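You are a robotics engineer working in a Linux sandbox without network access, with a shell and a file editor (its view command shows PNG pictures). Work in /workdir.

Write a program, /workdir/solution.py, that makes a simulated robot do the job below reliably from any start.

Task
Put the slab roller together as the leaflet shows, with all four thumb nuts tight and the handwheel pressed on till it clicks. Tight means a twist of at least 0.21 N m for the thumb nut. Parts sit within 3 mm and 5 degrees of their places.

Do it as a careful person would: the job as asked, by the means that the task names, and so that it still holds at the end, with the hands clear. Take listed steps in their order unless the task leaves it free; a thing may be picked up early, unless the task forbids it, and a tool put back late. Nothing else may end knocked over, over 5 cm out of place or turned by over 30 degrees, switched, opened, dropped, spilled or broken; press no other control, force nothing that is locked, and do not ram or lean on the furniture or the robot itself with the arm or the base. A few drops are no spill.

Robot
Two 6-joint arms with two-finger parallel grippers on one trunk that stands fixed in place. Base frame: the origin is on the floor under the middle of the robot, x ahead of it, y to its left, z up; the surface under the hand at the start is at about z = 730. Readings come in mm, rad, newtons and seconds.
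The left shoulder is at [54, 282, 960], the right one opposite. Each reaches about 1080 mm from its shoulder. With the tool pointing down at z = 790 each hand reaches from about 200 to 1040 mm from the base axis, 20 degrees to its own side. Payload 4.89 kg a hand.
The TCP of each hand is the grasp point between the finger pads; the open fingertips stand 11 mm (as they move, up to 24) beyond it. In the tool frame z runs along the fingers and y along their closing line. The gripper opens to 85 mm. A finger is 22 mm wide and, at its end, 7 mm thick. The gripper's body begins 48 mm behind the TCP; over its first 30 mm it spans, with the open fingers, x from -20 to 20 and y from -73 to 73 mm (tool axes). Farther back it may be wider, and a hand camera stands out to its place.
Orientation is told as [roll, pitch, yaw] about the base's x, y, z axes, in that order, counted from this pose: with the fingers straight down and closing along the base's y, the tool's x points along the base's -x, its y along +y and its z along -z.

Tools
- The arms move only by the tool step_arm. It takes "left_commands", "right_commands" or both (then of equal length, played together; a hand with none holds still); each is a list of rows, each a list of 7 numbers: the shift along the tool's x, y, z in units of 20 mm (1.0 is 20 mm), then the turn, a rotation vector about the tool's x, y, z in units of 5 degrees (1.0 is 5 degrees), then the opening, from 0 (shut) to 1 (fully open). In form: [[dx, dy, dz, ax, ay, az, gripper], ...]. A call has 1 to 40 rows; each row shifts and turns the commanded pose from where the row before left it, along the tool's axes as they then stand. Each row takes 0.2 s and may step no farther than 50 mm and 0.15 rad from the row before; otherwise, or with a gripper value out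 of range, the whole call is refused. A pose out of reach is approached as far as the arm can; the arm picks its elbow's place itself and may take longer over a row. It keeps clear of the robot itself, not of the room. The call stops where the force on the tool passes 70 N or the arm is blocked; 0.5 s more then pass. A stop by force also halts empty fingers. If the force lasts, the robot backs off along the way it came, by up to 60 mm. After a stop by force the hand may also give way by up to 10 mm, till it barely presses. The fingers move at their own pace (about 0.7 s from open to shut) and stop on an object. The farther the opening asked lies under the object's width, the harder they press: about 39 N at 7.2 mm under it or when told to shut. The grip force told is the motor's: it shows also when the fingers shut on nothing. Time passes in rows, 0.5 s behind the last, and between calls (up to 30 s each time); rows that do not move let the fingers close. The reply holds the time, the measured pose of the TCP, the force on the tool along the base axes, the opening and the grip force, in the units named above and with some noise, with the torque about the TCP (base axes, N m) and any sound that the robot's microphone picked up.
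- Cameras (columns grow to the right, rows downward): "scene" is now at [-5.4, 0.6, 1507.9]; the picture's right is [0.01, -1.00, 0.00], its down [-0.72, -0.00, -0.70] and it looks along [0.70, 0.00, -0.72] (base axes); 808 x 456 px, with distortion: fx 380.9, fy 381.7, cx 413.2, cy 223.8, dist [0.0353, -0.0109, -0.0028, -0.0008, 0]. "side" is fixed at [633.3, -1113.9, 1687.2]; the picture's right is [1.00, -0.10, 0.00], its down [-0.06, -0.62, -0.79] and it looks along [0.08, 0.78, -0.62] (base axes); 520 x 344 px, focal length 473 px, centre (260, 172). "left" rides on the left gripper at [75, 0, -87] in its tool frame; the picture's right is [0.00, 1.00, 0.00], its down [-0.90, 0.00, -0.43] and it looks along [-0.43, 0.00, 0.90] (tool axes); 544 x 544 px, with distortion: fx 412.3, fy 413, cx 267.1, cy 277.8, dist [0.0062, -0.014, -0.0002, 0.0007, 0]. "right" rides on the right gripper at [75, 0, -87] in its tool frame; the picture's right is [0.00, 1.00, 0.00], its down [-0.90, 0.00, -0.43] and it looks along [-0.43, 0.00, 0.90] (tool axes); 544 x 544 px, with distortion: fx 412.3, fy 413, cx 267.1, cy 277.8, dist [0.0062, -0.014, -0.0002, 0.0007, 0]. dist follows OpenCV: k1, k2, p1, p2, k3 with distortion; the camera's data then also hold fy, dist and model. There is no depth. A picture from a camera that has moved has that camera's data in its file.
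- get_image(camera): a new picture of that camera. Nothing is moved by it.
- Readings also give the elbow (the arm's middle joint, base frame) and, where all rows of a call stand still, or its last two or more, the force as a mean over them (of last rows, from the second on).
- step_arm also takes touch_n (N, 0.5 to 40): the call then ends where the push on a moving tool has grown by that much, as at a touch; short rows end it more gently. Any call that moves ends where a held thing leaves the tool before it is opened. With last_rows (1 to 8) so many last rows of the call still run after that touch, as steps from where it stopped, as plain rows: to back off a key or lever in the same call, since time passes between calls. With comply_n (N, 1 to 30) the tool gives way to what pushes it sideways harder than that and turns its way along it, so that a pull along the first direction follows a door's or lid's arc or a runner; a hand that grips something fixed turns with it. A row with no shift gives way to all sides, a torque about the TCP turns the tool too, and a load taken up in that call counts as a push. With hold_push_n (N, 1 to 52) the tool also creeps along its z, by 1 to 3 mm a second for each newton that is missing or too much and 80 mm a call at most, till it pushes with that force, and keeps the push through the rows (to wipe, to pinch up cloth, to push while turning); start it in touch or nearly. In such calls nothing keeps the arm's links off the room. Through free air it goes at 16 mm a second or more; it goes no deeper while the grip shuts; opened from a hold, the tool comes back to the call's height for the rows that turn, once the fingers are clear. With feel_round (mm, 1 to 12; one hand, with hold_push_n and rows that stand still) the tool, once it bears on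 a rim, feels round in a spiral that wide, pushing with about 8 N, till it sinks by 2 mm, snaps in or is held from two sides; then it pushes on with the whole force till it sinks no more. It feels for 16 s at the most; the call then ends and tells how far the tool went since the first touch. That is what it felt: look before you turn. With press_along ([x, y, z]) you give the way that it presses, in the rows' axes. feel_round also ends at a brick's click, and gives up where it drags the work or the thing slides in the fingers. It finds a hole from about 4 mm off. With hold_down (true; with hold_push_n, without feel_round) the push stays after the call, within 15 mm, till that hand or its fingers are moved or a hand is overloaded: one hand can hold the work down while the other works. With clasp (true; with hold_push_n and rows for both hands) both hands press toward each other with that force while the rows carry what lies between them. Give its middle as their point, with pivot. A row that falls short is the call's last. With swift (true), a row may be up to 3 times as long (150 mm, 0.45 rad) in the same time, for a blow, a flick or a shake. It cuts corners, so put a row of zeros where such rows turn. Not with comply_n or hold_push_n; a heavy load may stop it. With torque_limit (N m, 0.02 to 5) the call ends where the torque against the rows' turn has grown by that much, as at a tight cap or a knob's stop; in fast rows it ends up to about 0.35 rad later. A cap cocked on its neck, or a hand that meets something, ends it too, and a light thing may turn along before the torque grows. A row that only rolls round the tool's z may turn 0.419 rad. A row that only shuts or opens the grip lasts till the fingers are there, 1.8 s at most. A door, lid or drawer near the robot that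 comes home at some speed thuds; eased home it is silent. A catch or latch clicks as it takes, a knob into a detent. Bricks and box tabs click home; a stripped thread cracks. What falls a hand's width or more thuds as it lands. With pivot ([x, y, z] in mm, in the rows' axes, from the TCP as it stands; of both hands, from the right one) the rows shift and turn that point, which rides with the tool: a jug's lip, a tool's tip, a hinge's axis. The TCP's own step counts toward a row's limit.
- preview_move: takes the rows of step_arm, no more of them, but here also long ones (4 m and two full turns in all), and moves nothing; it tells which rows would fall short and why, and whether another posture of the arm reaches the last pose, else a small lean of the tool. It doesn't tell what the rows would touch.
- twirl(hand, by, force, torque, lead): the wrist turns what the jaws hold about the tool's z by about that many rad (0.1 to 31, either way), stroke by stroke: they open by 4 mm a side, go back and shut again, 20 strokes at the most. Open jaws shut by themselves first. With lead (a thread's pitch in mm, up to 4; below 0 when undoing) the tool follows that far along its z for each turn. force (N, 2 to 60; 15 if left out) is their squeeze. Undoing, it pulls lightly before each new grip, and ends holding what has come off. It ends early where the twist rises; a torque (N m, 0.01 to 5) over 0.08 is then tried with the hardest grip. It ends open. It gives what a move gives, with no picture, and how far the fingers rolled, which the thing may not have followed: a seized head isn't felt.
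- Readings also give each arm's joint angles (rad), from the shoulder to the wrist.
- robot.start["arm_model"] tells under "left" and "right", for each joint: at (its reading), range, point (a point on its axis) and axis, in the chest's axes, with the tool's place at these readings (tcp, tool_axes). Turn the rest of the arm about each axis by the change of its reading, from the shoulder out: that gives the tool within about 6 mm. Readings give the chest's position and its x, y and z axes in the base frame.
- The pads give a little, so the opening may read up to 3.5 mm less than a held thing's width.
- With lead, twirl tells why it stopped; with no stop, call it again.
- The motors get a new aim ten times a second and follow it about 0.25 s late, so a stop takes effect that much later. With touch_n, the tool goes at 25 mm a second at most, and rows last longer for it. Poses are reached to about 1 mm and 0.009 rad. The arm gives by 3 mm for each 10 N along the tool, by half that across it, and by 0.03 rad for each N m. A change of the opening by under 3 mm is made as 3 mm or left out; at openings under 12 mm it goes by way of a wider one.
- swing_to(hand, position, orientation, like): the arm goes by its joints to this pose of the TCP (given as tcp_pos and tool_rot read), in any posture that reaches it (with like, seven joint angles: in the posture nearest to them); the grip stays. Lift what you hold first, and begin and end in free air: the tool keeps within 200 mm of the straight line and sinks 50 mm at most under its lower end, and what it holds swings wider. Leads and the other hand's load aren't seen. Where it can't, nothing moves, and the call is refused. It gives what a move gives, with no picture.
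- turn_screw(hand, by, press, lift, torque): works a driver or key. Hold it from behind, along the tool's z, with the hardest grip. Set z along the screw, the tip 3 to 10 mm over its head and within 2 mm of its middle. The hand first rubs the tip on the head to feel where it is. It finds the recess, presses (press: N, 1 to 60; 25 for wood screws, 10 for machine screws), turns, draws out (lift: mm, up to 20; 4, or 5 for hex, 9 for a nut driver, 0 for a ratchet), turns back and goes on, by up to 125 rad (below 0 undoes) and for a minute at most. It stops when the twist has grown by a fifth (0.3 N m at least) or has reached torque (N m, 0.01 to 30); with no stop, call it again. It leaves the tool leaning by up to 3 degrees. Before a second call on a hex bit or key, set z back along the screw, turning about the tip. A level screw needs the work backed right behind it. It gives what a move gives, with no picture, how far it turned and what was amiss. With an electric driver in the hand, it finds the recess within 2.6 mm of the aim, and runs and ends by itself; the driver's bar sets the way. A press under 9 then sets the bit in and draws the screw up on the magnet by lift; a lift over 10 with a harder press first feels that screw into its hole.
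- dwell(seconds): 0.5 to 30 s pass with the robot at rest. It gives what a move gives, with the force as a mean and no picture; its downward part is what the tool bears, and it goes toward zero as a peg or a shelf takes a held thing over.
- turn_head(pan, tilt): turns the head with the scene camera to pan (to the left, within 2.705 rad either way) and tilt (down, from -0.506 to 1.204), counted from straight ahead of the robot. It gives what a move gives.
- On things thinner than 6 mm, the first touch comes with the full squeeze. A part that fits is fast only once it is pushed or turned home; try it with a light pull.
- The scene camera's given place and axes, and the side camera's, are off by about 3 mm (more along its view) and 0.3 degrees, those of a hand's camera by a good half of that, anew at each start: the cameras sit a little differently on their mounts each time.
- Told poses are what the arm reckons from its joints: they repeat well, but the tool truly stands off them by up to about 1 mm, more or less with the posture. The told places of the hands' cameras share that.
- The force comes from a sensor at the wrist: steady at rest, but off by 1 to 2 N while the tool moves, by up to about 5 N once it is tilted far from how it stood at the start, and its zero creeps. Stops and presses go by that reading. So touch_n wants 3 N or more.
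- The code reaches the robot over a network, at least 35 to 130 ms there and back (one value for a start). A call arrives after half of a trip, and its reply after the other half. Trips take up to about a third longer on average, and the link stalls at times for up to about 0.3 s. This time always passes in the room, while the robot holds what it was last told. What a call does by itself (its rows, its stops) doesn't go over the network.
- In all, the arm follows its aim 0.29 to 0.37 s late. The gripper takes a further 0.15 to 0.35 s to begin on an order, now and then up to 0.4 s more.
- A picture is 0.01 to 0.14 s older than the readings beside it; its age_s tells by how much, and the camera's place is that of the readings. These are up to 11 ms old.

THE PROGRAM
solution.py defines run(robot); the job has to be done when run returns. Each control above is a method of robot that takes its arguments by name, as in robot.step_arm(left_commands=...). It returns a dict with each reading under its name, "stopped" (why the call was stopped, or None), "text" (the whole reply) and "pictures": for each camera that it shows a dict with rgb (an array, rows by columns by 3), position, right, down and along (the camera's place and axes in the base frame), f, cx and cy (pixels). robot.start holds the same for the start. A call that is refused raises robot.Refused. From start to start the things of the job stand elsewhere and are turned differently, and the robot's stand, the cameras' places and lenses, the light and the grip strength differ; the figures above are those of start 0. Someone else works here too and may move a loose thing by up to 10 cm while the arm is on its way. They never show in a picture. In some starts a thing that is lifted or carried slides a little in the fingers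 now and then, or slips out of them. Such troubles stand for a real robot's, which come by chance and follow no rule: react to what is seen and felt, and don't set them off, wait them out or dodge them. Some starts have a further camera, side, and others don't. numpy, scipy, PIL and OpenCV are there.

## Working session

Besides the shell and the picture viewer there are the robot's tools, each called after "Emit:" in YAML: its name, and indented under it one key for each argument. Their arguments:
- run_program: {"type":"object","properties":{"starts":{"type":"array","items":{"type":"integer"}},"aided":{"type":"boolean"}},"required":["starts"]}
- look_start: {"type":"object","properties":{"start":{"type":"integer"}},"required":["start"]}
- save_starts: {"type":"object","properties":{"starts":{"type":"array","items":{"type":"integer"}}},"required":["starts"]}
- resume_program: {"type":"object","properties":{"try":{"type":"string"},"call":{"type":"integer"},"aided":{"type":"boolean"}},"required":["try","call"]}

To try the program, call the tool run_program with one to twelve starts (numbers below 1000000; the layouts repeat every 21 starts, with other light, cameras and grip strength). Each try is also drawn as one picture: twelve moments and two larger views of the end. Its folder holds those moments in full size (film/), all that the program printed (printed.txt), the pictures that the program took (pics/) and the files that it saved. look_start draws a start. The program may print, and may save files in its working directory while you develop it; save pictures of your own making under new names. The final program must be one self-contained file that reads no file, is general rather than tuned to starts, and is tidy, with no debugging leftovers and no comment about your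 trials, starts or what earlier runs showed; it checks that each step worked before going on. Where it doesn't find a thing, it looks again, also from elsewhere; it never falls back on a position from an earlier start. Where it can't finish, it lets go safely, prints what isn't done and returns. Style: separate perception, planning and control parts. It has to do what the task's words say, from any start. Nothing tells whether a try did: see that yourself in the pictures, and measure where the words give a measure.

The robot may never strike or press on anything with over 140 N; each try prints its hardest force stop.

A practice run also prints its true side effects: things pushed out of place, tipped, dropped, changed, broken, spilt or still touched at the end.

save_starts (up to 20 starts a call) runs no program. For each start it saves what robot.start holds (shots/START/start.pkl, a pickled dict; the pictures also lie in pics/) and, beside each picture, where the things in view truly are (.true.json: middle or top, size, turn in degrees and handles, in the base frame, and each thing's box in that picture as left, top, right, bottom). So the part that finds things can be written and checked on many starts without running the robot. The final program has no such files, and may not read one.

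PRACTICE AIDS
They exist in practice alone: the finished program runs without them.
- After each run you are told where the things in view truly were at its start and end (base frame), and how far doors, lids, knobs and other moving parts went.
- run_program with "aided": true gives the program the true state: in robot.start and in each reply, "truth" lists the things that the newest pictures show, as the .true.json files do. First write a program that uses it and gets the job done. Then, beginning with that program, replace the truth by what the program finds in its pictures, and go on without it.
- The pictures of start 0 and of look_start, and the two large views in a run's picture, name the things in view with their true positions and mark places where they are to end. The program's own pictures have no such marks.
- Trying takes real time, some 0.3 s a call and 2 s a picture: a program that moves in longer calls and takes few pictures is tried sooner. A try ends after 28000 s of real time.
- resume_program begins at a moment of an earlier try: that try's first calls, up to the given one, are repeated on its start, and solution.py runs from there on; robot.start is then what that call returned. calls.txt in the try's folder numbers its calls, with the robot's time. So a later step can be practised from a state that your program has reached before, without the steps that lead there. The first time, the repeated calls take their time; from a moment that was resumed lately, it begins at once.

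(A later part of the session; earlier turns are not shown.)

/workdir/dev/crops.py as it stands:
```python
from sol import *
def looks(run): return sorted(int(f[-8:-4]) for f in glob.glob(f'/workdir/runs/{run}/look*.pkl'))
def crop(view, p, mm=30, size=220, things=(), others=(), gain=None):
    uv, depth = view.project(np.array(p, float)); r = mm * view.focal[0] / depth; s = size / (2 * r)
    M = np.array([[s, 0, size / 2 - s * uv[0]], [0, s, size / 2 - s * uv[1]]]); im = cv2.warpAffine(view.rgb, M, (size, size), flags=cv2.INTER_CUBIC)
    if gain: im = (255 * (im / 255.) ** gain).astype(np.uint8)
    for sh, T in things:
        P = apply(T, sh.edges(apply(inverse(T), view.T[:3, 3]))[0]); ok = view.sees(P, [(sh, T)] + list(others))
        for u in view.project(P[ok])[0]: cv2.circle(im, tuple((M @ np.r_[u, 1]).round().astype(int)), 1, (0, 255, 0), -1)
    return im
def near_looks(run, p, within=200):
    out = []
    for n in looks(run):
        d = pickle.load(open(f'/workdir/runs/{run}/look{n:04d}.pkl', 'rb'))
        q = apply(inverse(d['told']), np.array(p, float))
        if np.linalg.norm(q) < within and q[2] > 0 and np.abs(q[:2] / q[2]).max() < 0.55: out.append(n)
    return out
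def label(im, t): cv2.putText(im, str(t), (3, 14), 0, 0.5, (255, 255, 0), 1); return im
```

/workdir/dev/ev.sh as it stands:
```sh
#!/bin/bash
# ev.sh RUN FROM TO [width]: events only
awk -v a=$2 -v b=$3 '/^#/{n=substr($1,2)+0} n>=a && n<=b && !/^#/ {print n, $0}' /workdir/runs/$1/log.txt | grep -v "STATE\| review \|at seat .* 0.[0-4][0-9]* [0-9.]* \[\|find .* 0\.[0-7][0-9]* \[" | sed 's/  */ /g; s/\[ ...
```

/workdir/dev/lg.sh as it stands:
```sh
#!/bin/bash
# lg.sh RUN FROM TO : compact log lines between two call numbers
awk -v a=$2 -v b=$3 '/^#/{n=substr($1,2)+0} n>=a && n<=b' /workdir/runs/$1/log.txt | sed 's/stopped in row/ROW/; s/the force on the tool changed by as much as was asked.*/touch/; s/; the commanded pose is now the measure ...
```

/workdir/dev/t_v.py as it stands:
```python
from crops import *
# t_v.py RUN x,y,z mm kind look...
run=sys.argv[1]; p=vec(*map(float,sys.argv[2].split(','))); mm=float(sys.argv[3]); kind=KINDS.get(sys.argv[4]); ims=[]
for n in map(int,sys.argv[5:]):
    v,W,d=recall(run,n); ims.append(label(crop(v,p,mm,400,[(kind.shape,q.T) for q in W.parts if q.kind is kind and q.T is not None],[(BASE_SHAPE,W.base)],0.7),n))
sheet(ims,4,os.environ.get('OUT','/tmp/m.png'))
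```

Emit:
run_program:
  starts: [121,122,129,133,138,140]
  aided: true

```text
start 121: the program ran to its end; ended at 921 s after 443 calls; force stops 0; side effects: none; picture: runs/022_start121/film.png
truly, at the start (base frame, mm): lower bearing block middle [583.0, 119.0, 758.0], turned -71.0 degrees; lower bearing block middle [733.0, 123.0, 758.0], turned -90.0 degrees; gap block middle [598.0, 176.0, 767.0], turned -90.0 degrees; gap block middle [733.0, 176.0, 767.0], turned -90.0 degrees; bearing cap middle [515.0, 316.0, 767.0], turned -14.0 degrees; bearing cap middle [733.0, 229.0, 767.0], turned -90.0 degrees; plain roller middle [559.0, -297.0, 764.0], turned 180.0 degrees; driven roller middle [634.0, -317.0, 764.0], turned 180.0 degrees; feed roller middle [564.0, 337.0, 755.0], turned 180.0 degrees; feed roller middle [626.0, 337.0, 755.0], turned 180.0 degrees; feed roller middle [688.0, 337.0, 755.0], turned 180.0 degrees; feed roller middle [750.0, 337.0, 755.0], turned 180.0 degrees; guard bar middle [700.0, -305.0, 748.0], turned -90.0 degrees; thumb nut middle [896.0, -192.0, 738.0], turned 71.0 degrees; thumb nut middle [773.0, -277.0, 750.0], turned -155.0 degrees; thumb nut middle [875.0, -252.0, 740.0], turned 106.0 degrees
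truly, at the end (base frame, mm): lower bearing block middle [708.0, -129.0, 772.0], turned -90.0 degrees; lower bearing block middle [708.0, 55.0, 772.0], turned 90.0 degrees; gap block middle [708.0, -129.0, 813.0], turned 90.0 degrees; gap block middle [708.0, 55.0, 813.0], turned -90.0 degrees; bearing cap middle [707.0, -129.0, 864.0], turned 90.0 degrees; bearing cap middle [708.0, 55.0, 864.0], turned -90.0 degrees; plain roller middle [709.0, -36.0, 787.0], turned -180.0 degrees; driven roller middle [708.0, -57.0, 838.0], turned 180.0 degrees; feed roller middle [653.0, -35.0, 796.0], turned 0.0 degrees; feed roller middle [764.0, -36.0, 796.0], turned 0.0 degrees; feed roller middle [607.0, -37.0, 796.0], turned -180.0 degrees; feed roller middle [808.0, -37.0, 796.0], turned 180.0 degrees; guard bar middle [708.0, -37.0, 885.0], turned -90.0 degrees; thumb nut middle [744.0, -129.0, 894.0], turned 71.0 degrees; thumb nut middle [744.0, 55.0, 894.0], turned 82.0 degrees; thumb nut middle [672.0, 55.0, 894.0], turned 111.0 degrees
DROP thumb nut [-37. -93. 181.]
Trying again: the thumb nut has left the fingers
DROP feed roller [ 61.  -1. 117.]
Trying again: the feed roller has left the fingers
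DROP guard bar [ -0.  -0. 214.]
Trying again: the guard bar has left the fingers
Done: the slab roller is together.

start 122: the program ran to its end; ended at 1625 s after 619 calls; force stops 0; side effects: mill nut1 is still touched; picture: runs/022_start122/film.png
truly, at the start (base frame, mm): lower bearing block middle [483.0, -162.0, 758.0], turned -19.0 degrees; lower bearing block middle [683.0, 73.0, 758.0], turned -90.0 degrees; gap block middle [476.0, 43.0, 767.0], turned 8.0 degrees; gap block middle [683.0, 126.0, 767.0], turned -90.0 degrees; bearing cap middle [548.0, 179.0, 767.0], turned -90.0 degrees; bearing cap middle [683.0, 179.0, 767.0], turned -90.0 degrees; plain roller middle [509.0, -347.0, 764.0], turned -180.0 degrees; driven roller middle [584.0, -367.0, 764.0], turned -180.0 degrees; feed roller middle [514.0, 287.0, 755.0], turned -180.0 degrees; feed roller middle [576.0, 287.0, 755.0], turned -180.0 degrees; feed roller middle [638.0, 287.0, 755.0], turned -180.0 degrees; feed roller middle [700.0, 287.0, 755.0], turned -180.0 degrees; guard bar middle [650.0, -355.0, 748.0], turned -90.0 degrees; thumb nut middle [747.0, -269.0, 750.0], turned -21.0 degrees; thumb nut middle [750.0, -389.0, 750.0], turned -69.0 degrees; thumb nut middle [832.0, -177.0, 738.0], turned 11.0 degrees
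truly, at the end (base frame, mm): lower bearing block middle [658.0, -178.0, 772.0], turned 90.0 degrees; lower bearing block middle [658.0, 6.0, 772.0], turned 90.0 degrees; gap block middle [657.0, -179.0, 813.0], turned 90.0 degrees; gap block middle [658.0, 5.0, 813.0], turned -90.0 degrees; bearing cap middle [658.0, -179.0, 864.0], turned -90.0 degrees; bearing cap middle [658.0, 6.0, 864.0], turned -90.0 degrees; plain roller middle [658.0, -86.0, 788.0], turned 0.0 degrees; driven roller middle [658.0, -108.0, 839.0], turned 180.0 degrees; feed roller middle [514.0, 287.0, 755.0], turned -180.0 degrees; feed roller middle [576.0, 287.0, 755.0], turned -180.0 degrees; feed roller middle [638.0, 287.0, 755.0], turned -180.0 degrees; feed roller middle [700.0, 287.0, 755.0], turned -180.0 degrees; guard bar middle [650.0, -355.0, 748.0], turned -90.0 degrees; thumb nut middle [622.0, -179.0, 894.0], turned 2.0 degrees; thumb nut middle [92.0, -41.0, 151.0], turned 157.0 degrees; thumb nut middle [622.0, 5.0, 894.0], turned 157.0 degrees
DROP thumb nut [  42. -163.  191.]
Trying again: the thumb nut has left the fingers
DROP thumb nut [-36.  92. 214.]
Trying again: the thumb nut has left the fingers
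Trying again: the thumb nut has left the fingers
Trying again: a move was stopped (stopped in row 1 (right hand): the held thing left the tool; the commanded pose is now the measured one)
DROP thumb nut [ 31.  34. 204.]
Trying again: the thumb nut has left the fingers
Trying again: the thumb nut is not where it was
Trying again: the thumb nut is not where it was
Trying again: the thumb nut is not where it was
Trying again: the thumb nut is not where it was
Trying again: the thumb nut is not where it was
Trying again: the thumb nut is not where it was
Trying again: the thumb nut is not where it was
Trying again: the thumb nut is not where it was
Trying again: the thumb nut is not where it was
Trying again: the thumb nut is not where it was
Trying again: the thumb nut is not where it was
Trying again: the thumb nut is not where it was
Trying again: the thumb nut is not where it was
Trying again: the thumb nut is not where it was
Trying again: the thumb nut is not where it was
Trying again: the thumb nut is not where it was
Stopped: the thumb nut could not be fitted. Not done: thumb nut, feed roller, feed roller, feed roller, feed roller, guard bar

start 129: the program ran to its end; ended at 1134 s after 557 calls; force stops 0; side effects: none; picture: runs/022_start129/film.png
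truly, at the start (base frame, mm): lower bearing block middle [486.0, -29.0, 758.0], turned 2.0 degrees; lower bearing block middle [683.0, 123.0, 758.0], turned -90.0 degrees; gap block middle [548.0, 176.0, 767.0], turned -90.0 degrees; gap block middle [683.0, 176.0, 767.0], turned -90.0 degrees; bearing cap middle [548.0, 229.0, 767.0], turned -90.0 degrees; bearing cap middle [683.0, 229.0, 767.0], turned -90.0 degrees; plain roller middle [509.0, -297.0, 764.0], turned 180.0 degrees; driven roller middle [584.0, -317.0, 764.0], turned 180.0 degrees; feed roller middle [514.0, 337.0, 755.0], turned 180.0 degrees; feed roller middle [576.0, 337.0, 755.0], turned 180.0 degrees; feed roller middle [638.0, 337.0, 755.0], turned 180.0 degrees; feed roller middle [700.0, 337.0, 755.0], turned 180.0 degrees; guard bar middle [650.0, -305.0, 748.0], turned -90.0 degrees; thumb nut middle [844.0, -181.0, 738.0], turned 48.0 degrees; thumb nut middle [803.0, -335.0, 750.0], turned 119.0 degrees; thumb nut middle [773.0, -249.0, 750.0], turned 166.0 degrees
truly, at the end (base frame, mm): lower bearing block middle [659.0, -129.0, 772.0], turned 91.0 degrees; lower bearing block middle [658.0, 55.0, 772.0], turned 90.0 degrees; gap block middle [658.0, -130.0, 813.0], turned 90.0 degrees; gap block middle [659.0, 56.0, 813.0], turned -90.0 degrees; bearing cap middle [658.0, -130.0, 864.0], turned -90.0 degrees; bearing cap middle [658.0, 55.0, 864.0], turned -90.0 degrees; plain roller middle [658.0, -37.0, 787.0], turned 180.0 degrees; driven roller middle [658.0, -58.0, 838.0], turned 180.0 degrees; feed roller middle [715.0, -38.0, 796.0], turned -180.0 degrees; feed roller middle [602.0, -37.0, 796.0], turned 0.0 degrees; feed roller middle [558.0, -38.0, 796.0], turned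 -180.0 degrees; feed roller middle [759.0, -38.0, 796.0], turned -180.0 degrees; guard bar middle [659.0, -37.0, 885.0], turned 90.0 degrees; thumb nut middle [622.0, 55.0, 894.0], turned 48.0 degrees; thumb nut middle [694.0, 55.0, 894.0], turned -23.0 degrees; thumb nut middle [694.0, -129.0, 894.0], turned 87.0 degrees
DROP thumb nut [  99. -210.  191.]
Trying again: the thumb nut has left the fingers
DROP guard bar [  1.   0. 176.]
Trying again: the guard bar has left the fingers
Trying again: the guard bar has left the fingers
Trying again: the guard bar is not where it was
Trying again: the guard bar is not where it was
Trying again: the guard bar is not where it was
Trying again: the guard bar is not where it was
Trying again: the guard bar is not where it was
Done: the slab roller is together.

start 133: the program ran to its end; ended at 980 s after 476 calls; force stops 0; side effects: none; picture: runs/022_start133/film.png
truly, at the start (base frame, mm): lower bearing block middle [548.0, 173.0, 758.0], turned -90.0 degrees; lower bearing block middle [683.0, 173.0, 758.0], turned -90.0 degrees; gap block middle [548.0, 226.0, 767.0], turned -90.0 degrees; gap block middle [683.0, 226.0, 767.0], turned -90.0 degrees; bearing cap middle [548.0, 279.0, 767.0], turned -90.0 degrees; bearing cap middle [683.0, 279.0, 767.0], turned -90.0 degrees; plain roller middle [509.0, -247.0, 764.0], turned 180.0 degrees; driven roller middle [584.0, -267.0, 764.0], turned 180.0 degrees; feed roller middle [514.0, 387.0, 755.0], turned 180.0 degrees; feed roller middle [576.0, 387.0, 755.0], turned 180.0 degrees; feed roller middle [638.0, 387.0, 755.0], turned 180.0 degrees; feed roller middle [700.0, 387.0, 755.0], turned 180.0 degrees; guard bar middle [650.0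, -255.0, 748.0], turned -90.0 degrees; thumb nut middle [839.0, -189.0, 738.0], turned -24.0 degrees; thumb nut middle [738.0, -287.0, 750.0], turned 61.0 degrees; thumb nut middle [849.0, -91.0, 738.0], turned 9.0 degrees
truly, at the end (base frame, mm): lower bearing block middle [658.0, 105.0, 772.0], turned -91.0 degrees; lower bearing block middle [658.0, -79.0, 772.0], turned 90.0 degrees; gap block middle [658.0, -79.0, 813.0], turned -90.0 degrees; gap block middle [658.0, 106.0, 813.0], turned -90.0 degrees; bearing cap middle [658.0, -79.0, 864.0], turned -90.0 degrees; bearing cap middle [658.0, 106.0, 864.0], turned -90.0 degrees; plain roller middle [658.0, 12.0, 788.0], turned 0.0 degrees; driven roller middle [658.0, -7.0, 838.0], turned -180.0 degrees; feed roller middle [603.0, 13.0, 796.0], turned 0.0 degrees; feed roller middle [714.0, 13.0, 796.0], turned -180.0 degrees; feed roller middle [559.0, 13.0, 796.0], turned -180.0 degrees; feed roller middle [759.0, 12.0, 796.0], turned 0.0 degrees; guard bar middle [658.0, 13.0, 885.0], turned -90.0 degrees; thumb nut middle [694.0, -79.0, 894.0], turned 4.0 degrees; thumb nut middle [622.0, -79.0, 894.0], turned -6.0 degrees; thumb nut middle [694.0, 105.0, 894.0], turned -23.0 degrees
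Trying again: the fingers met something
DROP thumb nut [ 36. -91. 181.]
Trying again: the thumb nut has left the fingers
DROP thumb nut [ 35. -92. 180.]
Trying again: the thumb nut has left the fingers
Trying again: the thumb nut has left the fingers
DROP feed roller [ 98.  42. 194.]
Trying again: the feed roller has left the fingers
DROP guard bar [  -5. -180.  215.]
Trying again: the guard bar has left the fingers
Done: the slab roller is together.

start 138: the program ran to its end; ended at 878 s after 439 calls; force stops 0; side effects: none; picture: runs/022_start138/film.png
truly, at the start (base frame, mm): lower bearing block middle [711.0, 261.0, 758.0], turned 93.0 degrees; lower bearing block middle [825.0, 193.0, 758.0], turned -148.0 degrees; gap block middle [614.0, 241.0, 767.0], turned 6.0 degrees; gap block middle [923.0, 415.0, 767.0], turned -136.0 degrees; bearing cap middle [696.0, 212.0, 767.0], turned 90.0 degrees; bearing cap middle [833.0, 279.0, 767.0], turned -90.0 degrees; plain roller middle [659.0, -247.0, 764.0], turned 180.0 degrees; driven roller middle [734.0, -267.0, 764.0], turned 180.0 degrees; feed roller middle [664.0, 387.0, 755.0], turned 180.0 degrees; feed roller middle [726.0, 387.0, 755.0], turned 180.0 degrees; feed roller middle [788.0, 387.0, 755.0], turned 180.0 degrees; feed roller middle [850.0, 387.0, 755.0], turned 180.0 degrees; guard bar middle [800.0, -255.0, 748.0], turned -90.0 degrees; thumb nut middle [1005.0, 81.0, 738.0], turned -125.0 degrees; thumb nut middle [923.0, -293.0, 750.0], turned 127.0 degrees; thumb nut middle [993.0, -170.0, 738.0], turned 55.0 degrees
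truly, at the end (base frame, mm): lower bearing block middle [808.0, -79.0, 772.0], turned 90.0 degrees; lower bearing block middle [808.0, 105.0, 772.0], turned -90.0 degrees; gap block middle [807.0, -79.0, 813.0], turned -90.0 degrees; gap block middle [808.0, 105.0, 813.0], turned -90.0 degrees; bearing cap middle [807.0, -80.0, 864.0], turned -90.0 degrees; bearing cap middle [807.0, 105.0, 864.0], turned 90.0 degrees; plain roller middle [808.0, 14.0, 788.0], turned 180.0 degrees; driven roller middle [808.0, -7.0, 838.0], turned -180.0 degrees; feed roller middle [753.0, 13.0, 796.0], turned 0.0 degrees; feed roller middle [864.0, 14.0, 796.0], turned 0.0 degrees; feed roller middle [709.0, 12.0, 796.0], turned 180.0 degrees; feed roller middle [908.0, 12.0, 796.0], turned 180.0 degrees; guard bar middle [808.0, 13.0, 885.0], turned -90.0 degrees; thumb nut middle [844.0, 105.0, 894.0], turned -87.0 degrees; thumb nut middle [772.0, -79.0, 894.0], turned 87.0 degrees; thumb nut middle [772.0, 105.0, 894.0], turned 45.0 degrees
Trying again: the bearing cap has left the fingers
Trying again: the fingers missed the thumb nut
DROP thumb nut [  99. -272.   39.]
Trying again: the thumb nut has left the fingers
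Trying again: the thumb nut is not where it was
DROP guard bar [ -0.   1. 175.]
Trying again: the guard bar has left the fingers
Done: the slab roller is together.

start 140: the program ran to its end; ended at 864 s after 446 calls; force stops 0; side effects: none; picture: runs/022_start140/film.png
truly, at the start (base frame, mm): lower bearing block middle [416.0, 169.0, 758.0], turned -8.0 degrees; lower bearing block middle [633.0, 173.0, 758.0], turned -90.0 degrees; gap block middle [498.0, 226.0, 767.0], turned -90.0 degrees; gap block middle [633.0, 226.0, 767.0], turned -90.0 degrees; bearing cap middle [444.0, 25.0, 767.0], turned 179.0 degrees; bearing cap middle [707.0, 394.0, 767.0], turned 11.0 degrees; plain roller middle [459.0, -247.0, 764.0], turned 180.0 degrees; driven roller middle [534.0, -267.0, 764.0], turned 180.0 degrees; feed roller middle [464.0, 387.0, 755.0], turned 180.0 degrees; feed roller middle [526.0, 387.0, 755.0], turned 180.0 degrees; feed roller middle [588.0, 387.0, 755.0], turned 180.0 degrees; feed roller middle [650.0, 387.0, 755.0], turned 180.0 degrees; guard bar middle [600.0, -255.0, 748.0], turned -90.0 degrees; thumb nut middle [799.0, 5.0, 738.0], turned -27.0 degrees; thumb nut middle [774.0, -275.0, 742.0], turned -26.0 degrees; thumb nut middle [778.0, -189.0, 743.0], turned -90.0 degrees
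truly, at the end (base frame, mm): lower bearing block middle [608.0, -79.0, 772.0], turned 90.0 degrees; lower bearing block middle [608.0, 105.0, 772.0], turned 90.0 degrees; gap block middle [608.0, -79.0, 813.0], turned -90.0 degrees; gap block middle [608.0, 106.0, 813.0], turned -90.0 degrees; bearing cap middle [608.0, -78.0, 864.0], turned 90.0 degrees; bearing cap middle [608.0, 105.0, 864.0], turned 90.0 degrees; plain roller middle [608.0, 14.0, 787.0], turned -180.0 degrees; driven roller middle [608.0, -7.0, 838.0], turned 180.0 degrees; feed roller middle [508.0, 12.0, 796.0], turned 0.0 degrees; feed roller middle [708.0, 12.0, 796.0], turned -180.0 degrees; feed roller middle [553.0, 12.0, 796.0], turned 0.0 degrees; feed roller middle [664.0, 13.0, 796.0], turned -180.0 degrees; guard bar middle [608.0, 13.0, 885.0], turned -90.0 degrees; thumb nut middle [644.0, -79.0, 894.0], turned -23.0 degrees; thumb nut middle [572.0, 105.0, 894.0], turned 94.0 degrees; thumb nut middle [644.0, 105.0, 894.0], turned 90.0 degrees
DROP thumb nut [  67. -191.  215.]
Trying again: the thumb nut has left the fingers
DROP feed roller [105.  -0.  91.]
Trying again: the feed roller has left the fingers
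DROP guard bar [ -2. -90. 215.]
Trying again: the guard bar has left the fingers
Done: the slab roller is together.
```

```bash
cd /workdir; dev/ev.sh 022_start129 0 2000 150 | sed -n '/DROP guard/,$p' | grep -v "rummage handwheel" | head -70; dev/ev.sh 022_start133 0 2000 150 | grep -B4 -A6 "met something"
```

```text
381 DROP guard bar 9 11 [1.39 0.21 176.47]
383 TROUBLE the guard bar has left the fingers
388 base 0.75 [-0.23 -0.6 0.1 -0. -0. -0.08]
388 rummage guard bar 1.36 2 [40.15 -18.14 98.42] [51.76 2.62 31.34]
388 PLAN guard bar seat right c2.7 g1.0 w24.0 take 0.7 l14 o14 put 0.3 l15 s0 from [698. -56. 854.]
391 close look guard bar 1.42 [-0.09 0.18 -0.49 0.26 -0.14 -0.01]
393 close look guard bar 1.26 [0.18 0.34 0.01 -0.04 -0.14 0.14]
393 rummage guard bar 1.02 2 [40.92 -17.81 101.39] [39.46 -6.67 49.39]
393 rummage guard bar 1.25 2 [40.33 -17.8 98.43] [27.45 -46.67 62.97]
393 rummage guard bar 0.95 2 [34.3 -31.41 107.57] [3.46 -2.66 70.72]
399 TROUBLE the guard bar has left the fingers
404 base 0.69 [0.8 0.26 0.73 0. -0. -0.05]
404 rummage guard bar 0.82 2 [26.3 -34.85 108.99] [-2.61 -51.11 77.62]
404 rummage guard bar 0.39 2 [36.13 20.8 127.21] [29.34 44.91 59.07]
404 rummage guard bar 0.53 2 [22.03 -62.82 127.46] [9.42 -99.1 72.77]
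404 rummage guard bar 0.79 2 [29.83 -29.07 105.47] [9.37 -3.1 73.41]
404 rummage guard bar -0.02 1 [-10.56 98.23 134.7 ] [-26.7 116.88 33.11]
404 rummage guard bar 0.23 1 [-261.6 106.18 -10.82] [-246.71 128.76 -26. ]
404 rummage guard bar 0.56 2 [-33.8 22.24 69. ] [-30.67 56.88 67.36]
404 rummage guard bar 0.58 2 [-86.43 102.53 10.52] [-126.69 92.82 -3.38]
404 rummage guard bar -0.18 0 [-172.31 -220.22 33.92] [-146.53 -191.19 -13.58]
419 base 0.64 [-0.15 -0.12 -0.39 -0. -0. 0.13]
419 rummage guard bar 1.25 2 [23.69 -23.88 99.46] [22.14 6.09 65.27]
419 rummage guard bar 1.36 3 [21.72 -36.22 107.78] [14.03 -57.89 82.48]
419 PLAN guard bar REST right c7.2 g1.0 w12.0 take 0.4 l14 o14 put 5.0 l40 s0 from [680. -74. 863.]
422 close look guard bar 1.35 [0.39 0.1 0.14 0.09 -0.38 0.16]
424 close look guard bar 1.31 [0.01 -0.04 1.06 -0.04 -0.03 -0.11]
435 PLAN guard bar seat right c1.4 g0.5 w24.0 take 0.1 l0 o14 put 0.1 l0 s0 from [728. -271. 748.]
438 close look guard bar 0.19 [1.05 -1.24 -1.12 -0.11 -0.19 0.26]
438 TROUBLE the guard bar is not where it was
443 base 0.78 [-0.39 -0.2 0.18 -0. 0. -0.14]
443 find guard bar 0.75 1.07 [45.72 -257.36 -7.47]
443 find guard bar 0.94 1.34 [43.62 -258.32 -2.41]
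443 PLAN guard bar REST right c6.8 g0.0 w12.0 take 0.6 l15 o14 put 5.6 l40 s0 from [701. -296. 753.]
446 close look guard bar 1.52 [1.72 -0.89 -2.15 0.32 -0.19 0.02]
448 close look guard bar 1.42 [0.6 0.03 -0.19 -0.12 0.06 0.02]
459 PLAN guard bar seat right c1.4 g0.5 w24.0 take 0.1 l0 o14 put 0.0 l0 s0 from [612. 176. 748.]
462 close look guard bar 0.13 [1.36 0.2 -0.01 -0.02 -0.01 -0.91]
462 TROUBLE the guard bar is not where it was
467 base 0.91 [-0.09 0.38 -0.26 0. -0. 0.08]
467 find guard bar 0.75 1.18 [-20.34 224.98 -9.38]
467 find guard bar 0.92 1.53 [-25.33 221.59 -3.13]
467 PLAN guard bar REST left c5.8 g0.0 w12.0 take 0.6 l15 o14 put 4.6 l40 s0 from [633. 184. 753.]
470 close look guard bar 1.53 [1.18 -2.3 -0.92 0.16 -0.2 -0.02]
472 close look guard bar 1.54 [-0.15 0.3 -0.27 -0.16 -0.38 -0.04]
483 PLAN guard bar seat left c1.3 g0.5 w24.0 take 0.1 l0 o14 put 0.0 l0 s0 from [723. 187. 748.]
486 close look guard bar 0.27 [-0.08 1.09 -0.08 0.02 0. -0.08]
486 TROUBLE the guard bar is not where it was
491 base 0.93 [-0.2 0.16 -0.28 -0. -0. -0.01]
491 find guard bar 0.73 0.99 [42.64 224.02 -7.75]
491 find guard bar 0.83 1.5 [42.05 220.53 -3.67]
491 PLAN guard bar REST left c6.1 g0.5 w12.0 take 0.3 l15 o14 put 4.6 l40 s0 from [700. 183. 752.]
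494 close look guard bar 1.49 [-0.15 -1.09 -0.7 0.2 -0.51 -0.07]
496 close look guard bar 1.47 [-0.62 -0.41 -0.23 -0. 1.11 -0.04]
507 PLAN guard bar seat left c1.3 g0.5 w24.0 take 0.1 l0 o14 put 0.0 l0 s0 from [647. 186. 748.]
510 close look guard bar 0.22 [-0.92 -0.38 0.72 -0.15 -0.1 -0.79]
510 TROUBLE the guard bar is not where it was
515 base 0.88 [0.06 0.15 0.08 -0. -0. -0.02]
515 find guard bar 0.75 1.16 [-32.46 214.62 -3.16]
515 find guard bar 0.85 1.4 [-32.25 213.92 -3.29]
515 PLAN guard bar REST left c5.9 g0.0 w12.0 take 0.6 l15 o14 put 4.6 l40 s0 from [626. 177. 752.]
518 close look guard bar 1.53 [0.95 -2.5 -0.69 0.16 -0.23 0.07]
520 close look guard bar 1.55 [-0.33 0.01 0.07 -0.2 -0.33 0.05]
531 PLAN guard bar seat left c1.1 g0.5 w24.0 take 0.1 l0 o14 put 0.0 l0 s0 from [537. 176. 748.]
534 close look guard bar 0.09 [0.08 0.19 -0.58 0.13 0.06 -0.54]
534 TROUBLE the guard bar is not where it was
539 base 0.93 [0.03 -0.22 -0.24 -0. -0. 0.04]
539 find guard bar 0.93 1.54 [-76.13 232.4 -9.67]
539 PLAN guard bar seat left c1.8 g0.5 w24.0 take 0.7 l1 o14 put 0.0 l0 s0 from [582. 195. 746.]
542 close look guard bar 1.6 [-0.42 0.19 0.65 -0.22 -0.1 0.03]
24 rummage handwheel 0.56 2 [94.22 -355.13 33.13] [130.12 -363.29 -16.12]
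24 survey [658.14 13.02 755.7 ] []
24 PLAN lower seat right c3.2 g0.5 w22.0 take 0.0 l1 o14 put 1.9 l0 s22 from [548. 173. 757.]
27 close look lower 1.42 [0.29 -0.21 -0.07 0.02 -0.01 -0.15]
31 TROUBLE the fingers met something
36 base 0.91 [-0.74 2. -0.45 -0. 0. 0.04]
36 find lower 0.77 1.58 [-139.54 185.63 0.94]
36 PLAN lower seat left c5.9 g0.5 w22.0 take 1.1 l1 o14 put 3.7 l0 s22 from [683. 173. 757.]
39 close look lower 1.53 [0.07 0.06 -0.14 0.02 -0. 0.14]
49 in hand lower 0.87 [-0.69 -0.01 -0.95 0.41 -0.54 -0.08]
49 base 0.88 [-0.44 0.06 0.29 -0. -0. -0.03]
```

```bash
cd /workdir && dev/ev.sh 022_start122 0 2000 150 | sed -n '/DROP nut/,$p' | grep -v "rummage\| base " | head -64; dev/ev.sh 022_start133 0 2000 150 | sed -n '/DROP nut/,$p' | grep -v "rummage\| base " | head -40
```

```text
193 DROP nut 4 9 [41.53 -162.78 190.84]
195 TROUBLE the nut has left the fingers
200 find nut 0.9 1.59 [47.75 -233.4 -6.57]
200 PLAN nut seat right c1.0 g0.0 w27.5 take 0.2 l0 o14 put 0.1 l0 s0 from [706. -320. 749.]
203 close look nut 1.57 [-0.14 -0.39 0.37 0.01 -0.03 -0. ]
211 in hand nut 0.91 [0.17 -0. -0.31 0.07 -0.11 0. ]
213 left 8.0 aside [-0.81 0.02 8.04]
216 at seat nut 8.0 0.99 0.9 [-0.5 0.16 7.92 0.31 0.28 0. ]
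216 PLAN nut seat right c1.0 g0.0 w27.5 take 0.2 l0 o14 put 0.0 l0 s0 from [750. -388. 750.]
219 close look nut 1.6 [0.07 -0.5 0.22 0.02 -0.03 -0. ]
224 DROP nut 12 15 [-36.34 92.42 214.24]
226 TROUBLE the nut has left the fingers
231 find nut 0.88 1.5 [-120.65 17.23 7.66]
231 PLAN nut REST right c17.9 g1.8 w27.5 take 1.8 l30 o14 put 13.7 l60 s5 from [537. -70. 764.]
234 close look nut 1.48 [-0.3 -1.78 1.14 0.39 0.04 0. ]
236 close look nut 1.46 [0.03 -0.53 0.06 0.29 0.07 0. ]
242 TROUBLE the nut has left the fingers
243 TROUBLE a move was stopped (stopped in row 1 (right hand): the held thing left the tool
262 find nut 0.54 0.98 [173.55 -90.04 -18.63]
262 find nut 0.57 -0.21 [13.2 -44.27 13.58]
262 find nut 0.57 0.99 [173.54 -90.04 -18.64]
262 PLAN nut seat right c1.4 g0.0 w27.5 take 0.5 l0 o14 put 0.1 l0 s0 from [832. -177. 737.]
265 close look nut 1.54 [-0.39 -0.26 0.53 -0.02 0.02 0. ]
270 DROP nut 17 27 [30.79 34.07 203.79]
272 TROUBLE the nut has left the fingers
277 find nut 0.86 1.49 [36.86 20.18 7.67]
291 find nut 0.42 0.86 [-226.19 50.82 -12.23]
291 find nut 0.38 1.33 [-225.67 3.77 -10.64]
291 PLAN nut REST right c4.5 g1.8 w27.5 take 1.2 l15 o14 put 0.7 l15 s0 from [695. -67. 764.]
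294 close look nut 1.4 [0.73 -0.09 -0. -0.01 -0.05 0. ]
306 PLAN nut seat right c1.1 g0.0 w27.5 take 0.1 l0 o14 put 0.1 l0 s0 from [754. 107. 750.]
309 close look nut 1.51 [0.05 0.39 0.37 -0. 0. 0. ]
317 in hand nut 0.9 [0.5 -0.02 0.52 -0.08 -0.2 -0. ]
320 left 7.5 aside [0.02 0.04 7.52]
323 at seat nut 8.0 0.91 0.89 [0.31 -0.16 8.15 0.45 0.03 -0. ]
323 PLAN nut REST right c9.5 g1.0 w27.5 take 2.2 l42 o14 put 5.7 l55 s2.5 from [432. -83. 745.]
326 close look nut 0.44 [0.92 0. -0.01 3. 0.27 5.84]
326 TROUBLE the nut is not where it was
331 find nut 0.42 1.26 [-460.21 12.36 -11.7 ]
331 PLAN nut REST right c6.3 g0.5 w27.5 take 1.1 l30 o14 put 4.3 l40 s2.5 from [198. -75. 744.]
334 close look nut 0.01 [-1.11 0.57 0.07 0.01 -0. 4.47]
334 TROUBLE the nut is not where it was
339 find nut 0.46 1.06 [-257.34 -132.68 -10.43]
339 find nut 0.53 1.04 [-257.84 -114.13 -10.12]
339 find nut 0.51 1.31 [-256.67 93.83 -10.39]
339 PLAN nut REST right c10.7 g0.0 w27.5 take 0.5 l16 o14 put 9.7 l30 s2.5 from [401. 7. 746.]
342 close look nut 1.08 [6.88 -11.26 0.18 0.42 6.49 -0.47]
344 close look nut 0.43 [2.51 0.93 2.31 2.76 -0.12 -2.63]
344 TROUBLE the nut is not where it was
349 find nut 0.39 0.84 [-497.92 43.81 -10.71]
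363 find nut 0.4 0.88 [321.42 473.48 -12.36]
363 find nut 0.42 -0.0 [-35.21 453.48 -17.78]
363 find nut 0.5 -0.0 [-233.78 411.69 -12.44]
363 find nut 0.54 1.43 [-224.04 -337.45 -10.3 ]
363 PLAN nut REST right c8.7 g1.0 w27.5 take 2.0 l42 o14 put 5.4 l55 s2.5 from [434. -424. 746.]
366 close look nut 0.05 [0.58 -2.65 -0. 0.55 -0.01 1.09]
366 TROUBLE the nut is not where it was
371 find nut 0.49 1.29 [-443.22 -168.08 -12.22]
371 PLAN nut REST right c6.4 g0.5 w27.5 take 1.2 l30 o14 put 4.4 l40 s2.5 from [215. -257. 744.]
374 close look nut 0.12 [-2.27 0.48 -0.08 -0. 0.02 -8.27]
374 TROUBLE the nut is not where it was
379 find nut 0.53 1.3 [-250.19 35.06 -13.38]
379 PLAN nut seat right c4.9 g1.3 w27.5 take 3.0 l44 o14 put 0.0 l0 s0 from [408. -53. 743.]
382 close look nut 0.55 [1.11 0.69 -0.04 0.45 -0.03 -0.43]
220 DROP nut 13 15 [35.69 -90.78 180.55]
222 TROUBLE the nut has left the fingers
227 find nut 0.43 0.87 [196.74 100.83 -10.22]
227 find nut 0.51 1.06 [180.88 -201.79 -18.62]
227 find nut 0.34 1.04 [190.79 -103.79 -18.58]
227 find nut 0.54 1.18 [180.52 -201.73 -17.97]
227 find nut 0.52 1.06 [180.85 -201.78 -18.56]
227 find nut 0.39 1.03 [190.81 -103.8 -18.63]
227 find nut 0.37 1.04 [190.55 -103.77 -18.21]
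227 PLAN nut seat right c1.4 g0.0 w27.5 take 0.4 l0 o14 put 0.1 l0 s0 from [849. -91. 736.]
230 close look nut 1.56 [-0.12 -0.16 1.06 -0.01 0. 0. ]
235 DROP nut 9 10 [34.85 -92.41 180.06]
237 TROUBLE the nut has left the fingers
242 find nut 0.87 1.49 [68.58 -144.01 -6.59]
242 PLAN nut seat right c1.4 g0.5 w27.5 take 0.1 l0 o14 put 0.0 l0 s0 from [840. -189. 736.]
245 close look nut 1.48 [-0.33 0.09 0.98 0.02 0.03 -0. ]
253 in hand nut 0.74 [0.05 0.02 -0.61 0.09 -0.93 0. ]
255 left 7.7 aside [0.13 0.22 7.74]
258 at seat nut 8.0 0.91 0.9 [-0.43 0.45 8.15 0.09 0.63 0. ]
258 PLAN nut REST right c6.7 g1.0 w27.5 take 1.5 l31 o14 put 3.5 l40 s0 from [788. -313. 754.]
261 close look nut 1.35 [0.08 -0.48 1.66 0.15 -0.4 0.03]
263 close look nut 1.35 [0.2 -0.35 0.02 0.12 -0.33 0.13]
274 PLAN nut seat right c0.9 g0.0 w27.5 take 0.1 l0 o14 put 0.1 l0 s0 from [781. -245. 750.]
277 close look nut 1.57 [-0.43 -0.09 0.15 -0.02 0.03 0. ]
285 in hand nut 0.88 [-0.34 -0.02 0. -0.03 -0.45 -0. ]
291 left 8.0 aside [0.19 0.01 8. ]
294 at seat nut 8.0 0.88 0.91 [-0.51 -0.08 8.66 -0.09 0.57 -0. ]
294 PLAN nut REST right c18.5 g1.8 w27.5 take 4.6 l46 o14 put 11.3 l45 s2.5 from [727. -131. 749.]
297 close look nut 1.52 [1.24 -1.72 1.38 -0.79 -0.43 0. ]
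299 close look nut 1.48 [0.32 -0.25 0.71 -0.36 -0.27 -0. ]
304 TROUBLE the nut has left the fingers
309 find nut 0.88 1.42 [69.25 -128.73 -5.84]
309 PLAN nut REST right c17.6 g1.8 w27.5 take 3.7 l45 o14 put 11.4 l45 s2.5 from [727. -116. 750.]
312 close look nut 1.48 [0.5 -2.09 0.7 0.87 -0.2 -0. ]
314 close look nut 1.49 [0.63 -0.07 -0.07 0.62 -0.31 0. ]
325 PLAN nut REST right c5.7 g0.5 w27.5 take 1.0 l30 o14 put 3.7 l40 s2.5 from [559. -393. 755.]
328 close look nut 1.52 [-0.25 1.29 0.12 0. -0.5 0.38]
330 close look nut 1.38 [0.43 1.42 -0.6 0. -0.17 0.66]
340 PLAN nut seat right c0.6 g0.0 w27.5 take 0.1 l0 o14 put 0.1 l0 s0 from [488. -393. 750.]
343 close look nut 1.59 [0.88 -0.4 0.14 0.02 0.04 0. ]
```

```bash
cd /workdir && dev/lg.sh 022_start129 452 462 150; cd dev; python t_v.py 022_start129 612,180,750 60 "guard bar" 462 465 467
```

```text
#452 925.7 r [706.7 -300. 773.7] e[0.2 0. -0.2] r[-0.1 0.1 -0. ] F[-0.7 -0.6 -0.2] o11.9/0 
#453 927.2 r [706.5 -300.7 798.7] e[-0.1 -0.7 -0.1] r[-0.1 0.1 -0. ] F[-0.2 -0.7 -1.7] o11.9/0 
#454 933.0 r [615.6 176.4 999.1] e[-0.4 -1.5 0.3] r[0.2 -0. 0.1] F[-3. -1.4 -2.3] o11.9/0 
#455 941.2 r [615.6 177.5 812.5] e[-0.4 -0.4 1.1] r[0.3 -0. 0.1] F[-2.9 -1. -1.4] o11.9/0 {'touch_n': 9} 
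#456 942.1 r [615.9 177.4 812.1] e[-0.1 -0.5 0.7] r[0.3 -0. 0.1] F[-2.8 -1.1 -1.3] o11.9/0 
#457 943.8 r [616.5 177.3 791.2] e[0.5 -0.4 0.6] r[0.2 -0. -0.1] F[-2.7 -1. -1. ] o11.9/0 {'touch_n': 4} 
#458 945.0 r [616.5 177.4 791.2] e[0.4 -0.2 0.4] r[-0.3 0. 0.1] F[-2.8 -0.9 0.2] o20.5/20 
#459 946.8 r [573.6 166.2 842.7] e[-0.5 -0.1 -0.4] r[-0.3 -0. -0. ] F[-2.5 -1. -0.7] o20.5/20 
STATE 459
PLAN guard bar seat right c1.4 g0.5 w24.0 take 0.1 l0 o14 put 0.0 l0 s0 from [612. 176. 748.] real 1390 cpu 216
#460 949.1 r [611.8 175.3 839.6] e[-0.4 -0.5 -0.4] r[0.2 0.1 -0. ] F[-0.6 -0.3 -0.1] o20.5/20 
#461 950.4 r [611.7 175.3 839.6] e[-0.4 -0.3 -0.3] r[0.1 0.1 -0. ] F[-0.7 -0.3 -0.1] o38.5/38 
#462 look right bias [0.59 -0.06 0.19]
 close look guard bar 0.13 [1.36 0.2 -0.01 -0.02 -0.01 -0.91]
 TROUBLE the guard bar is not where it was
```

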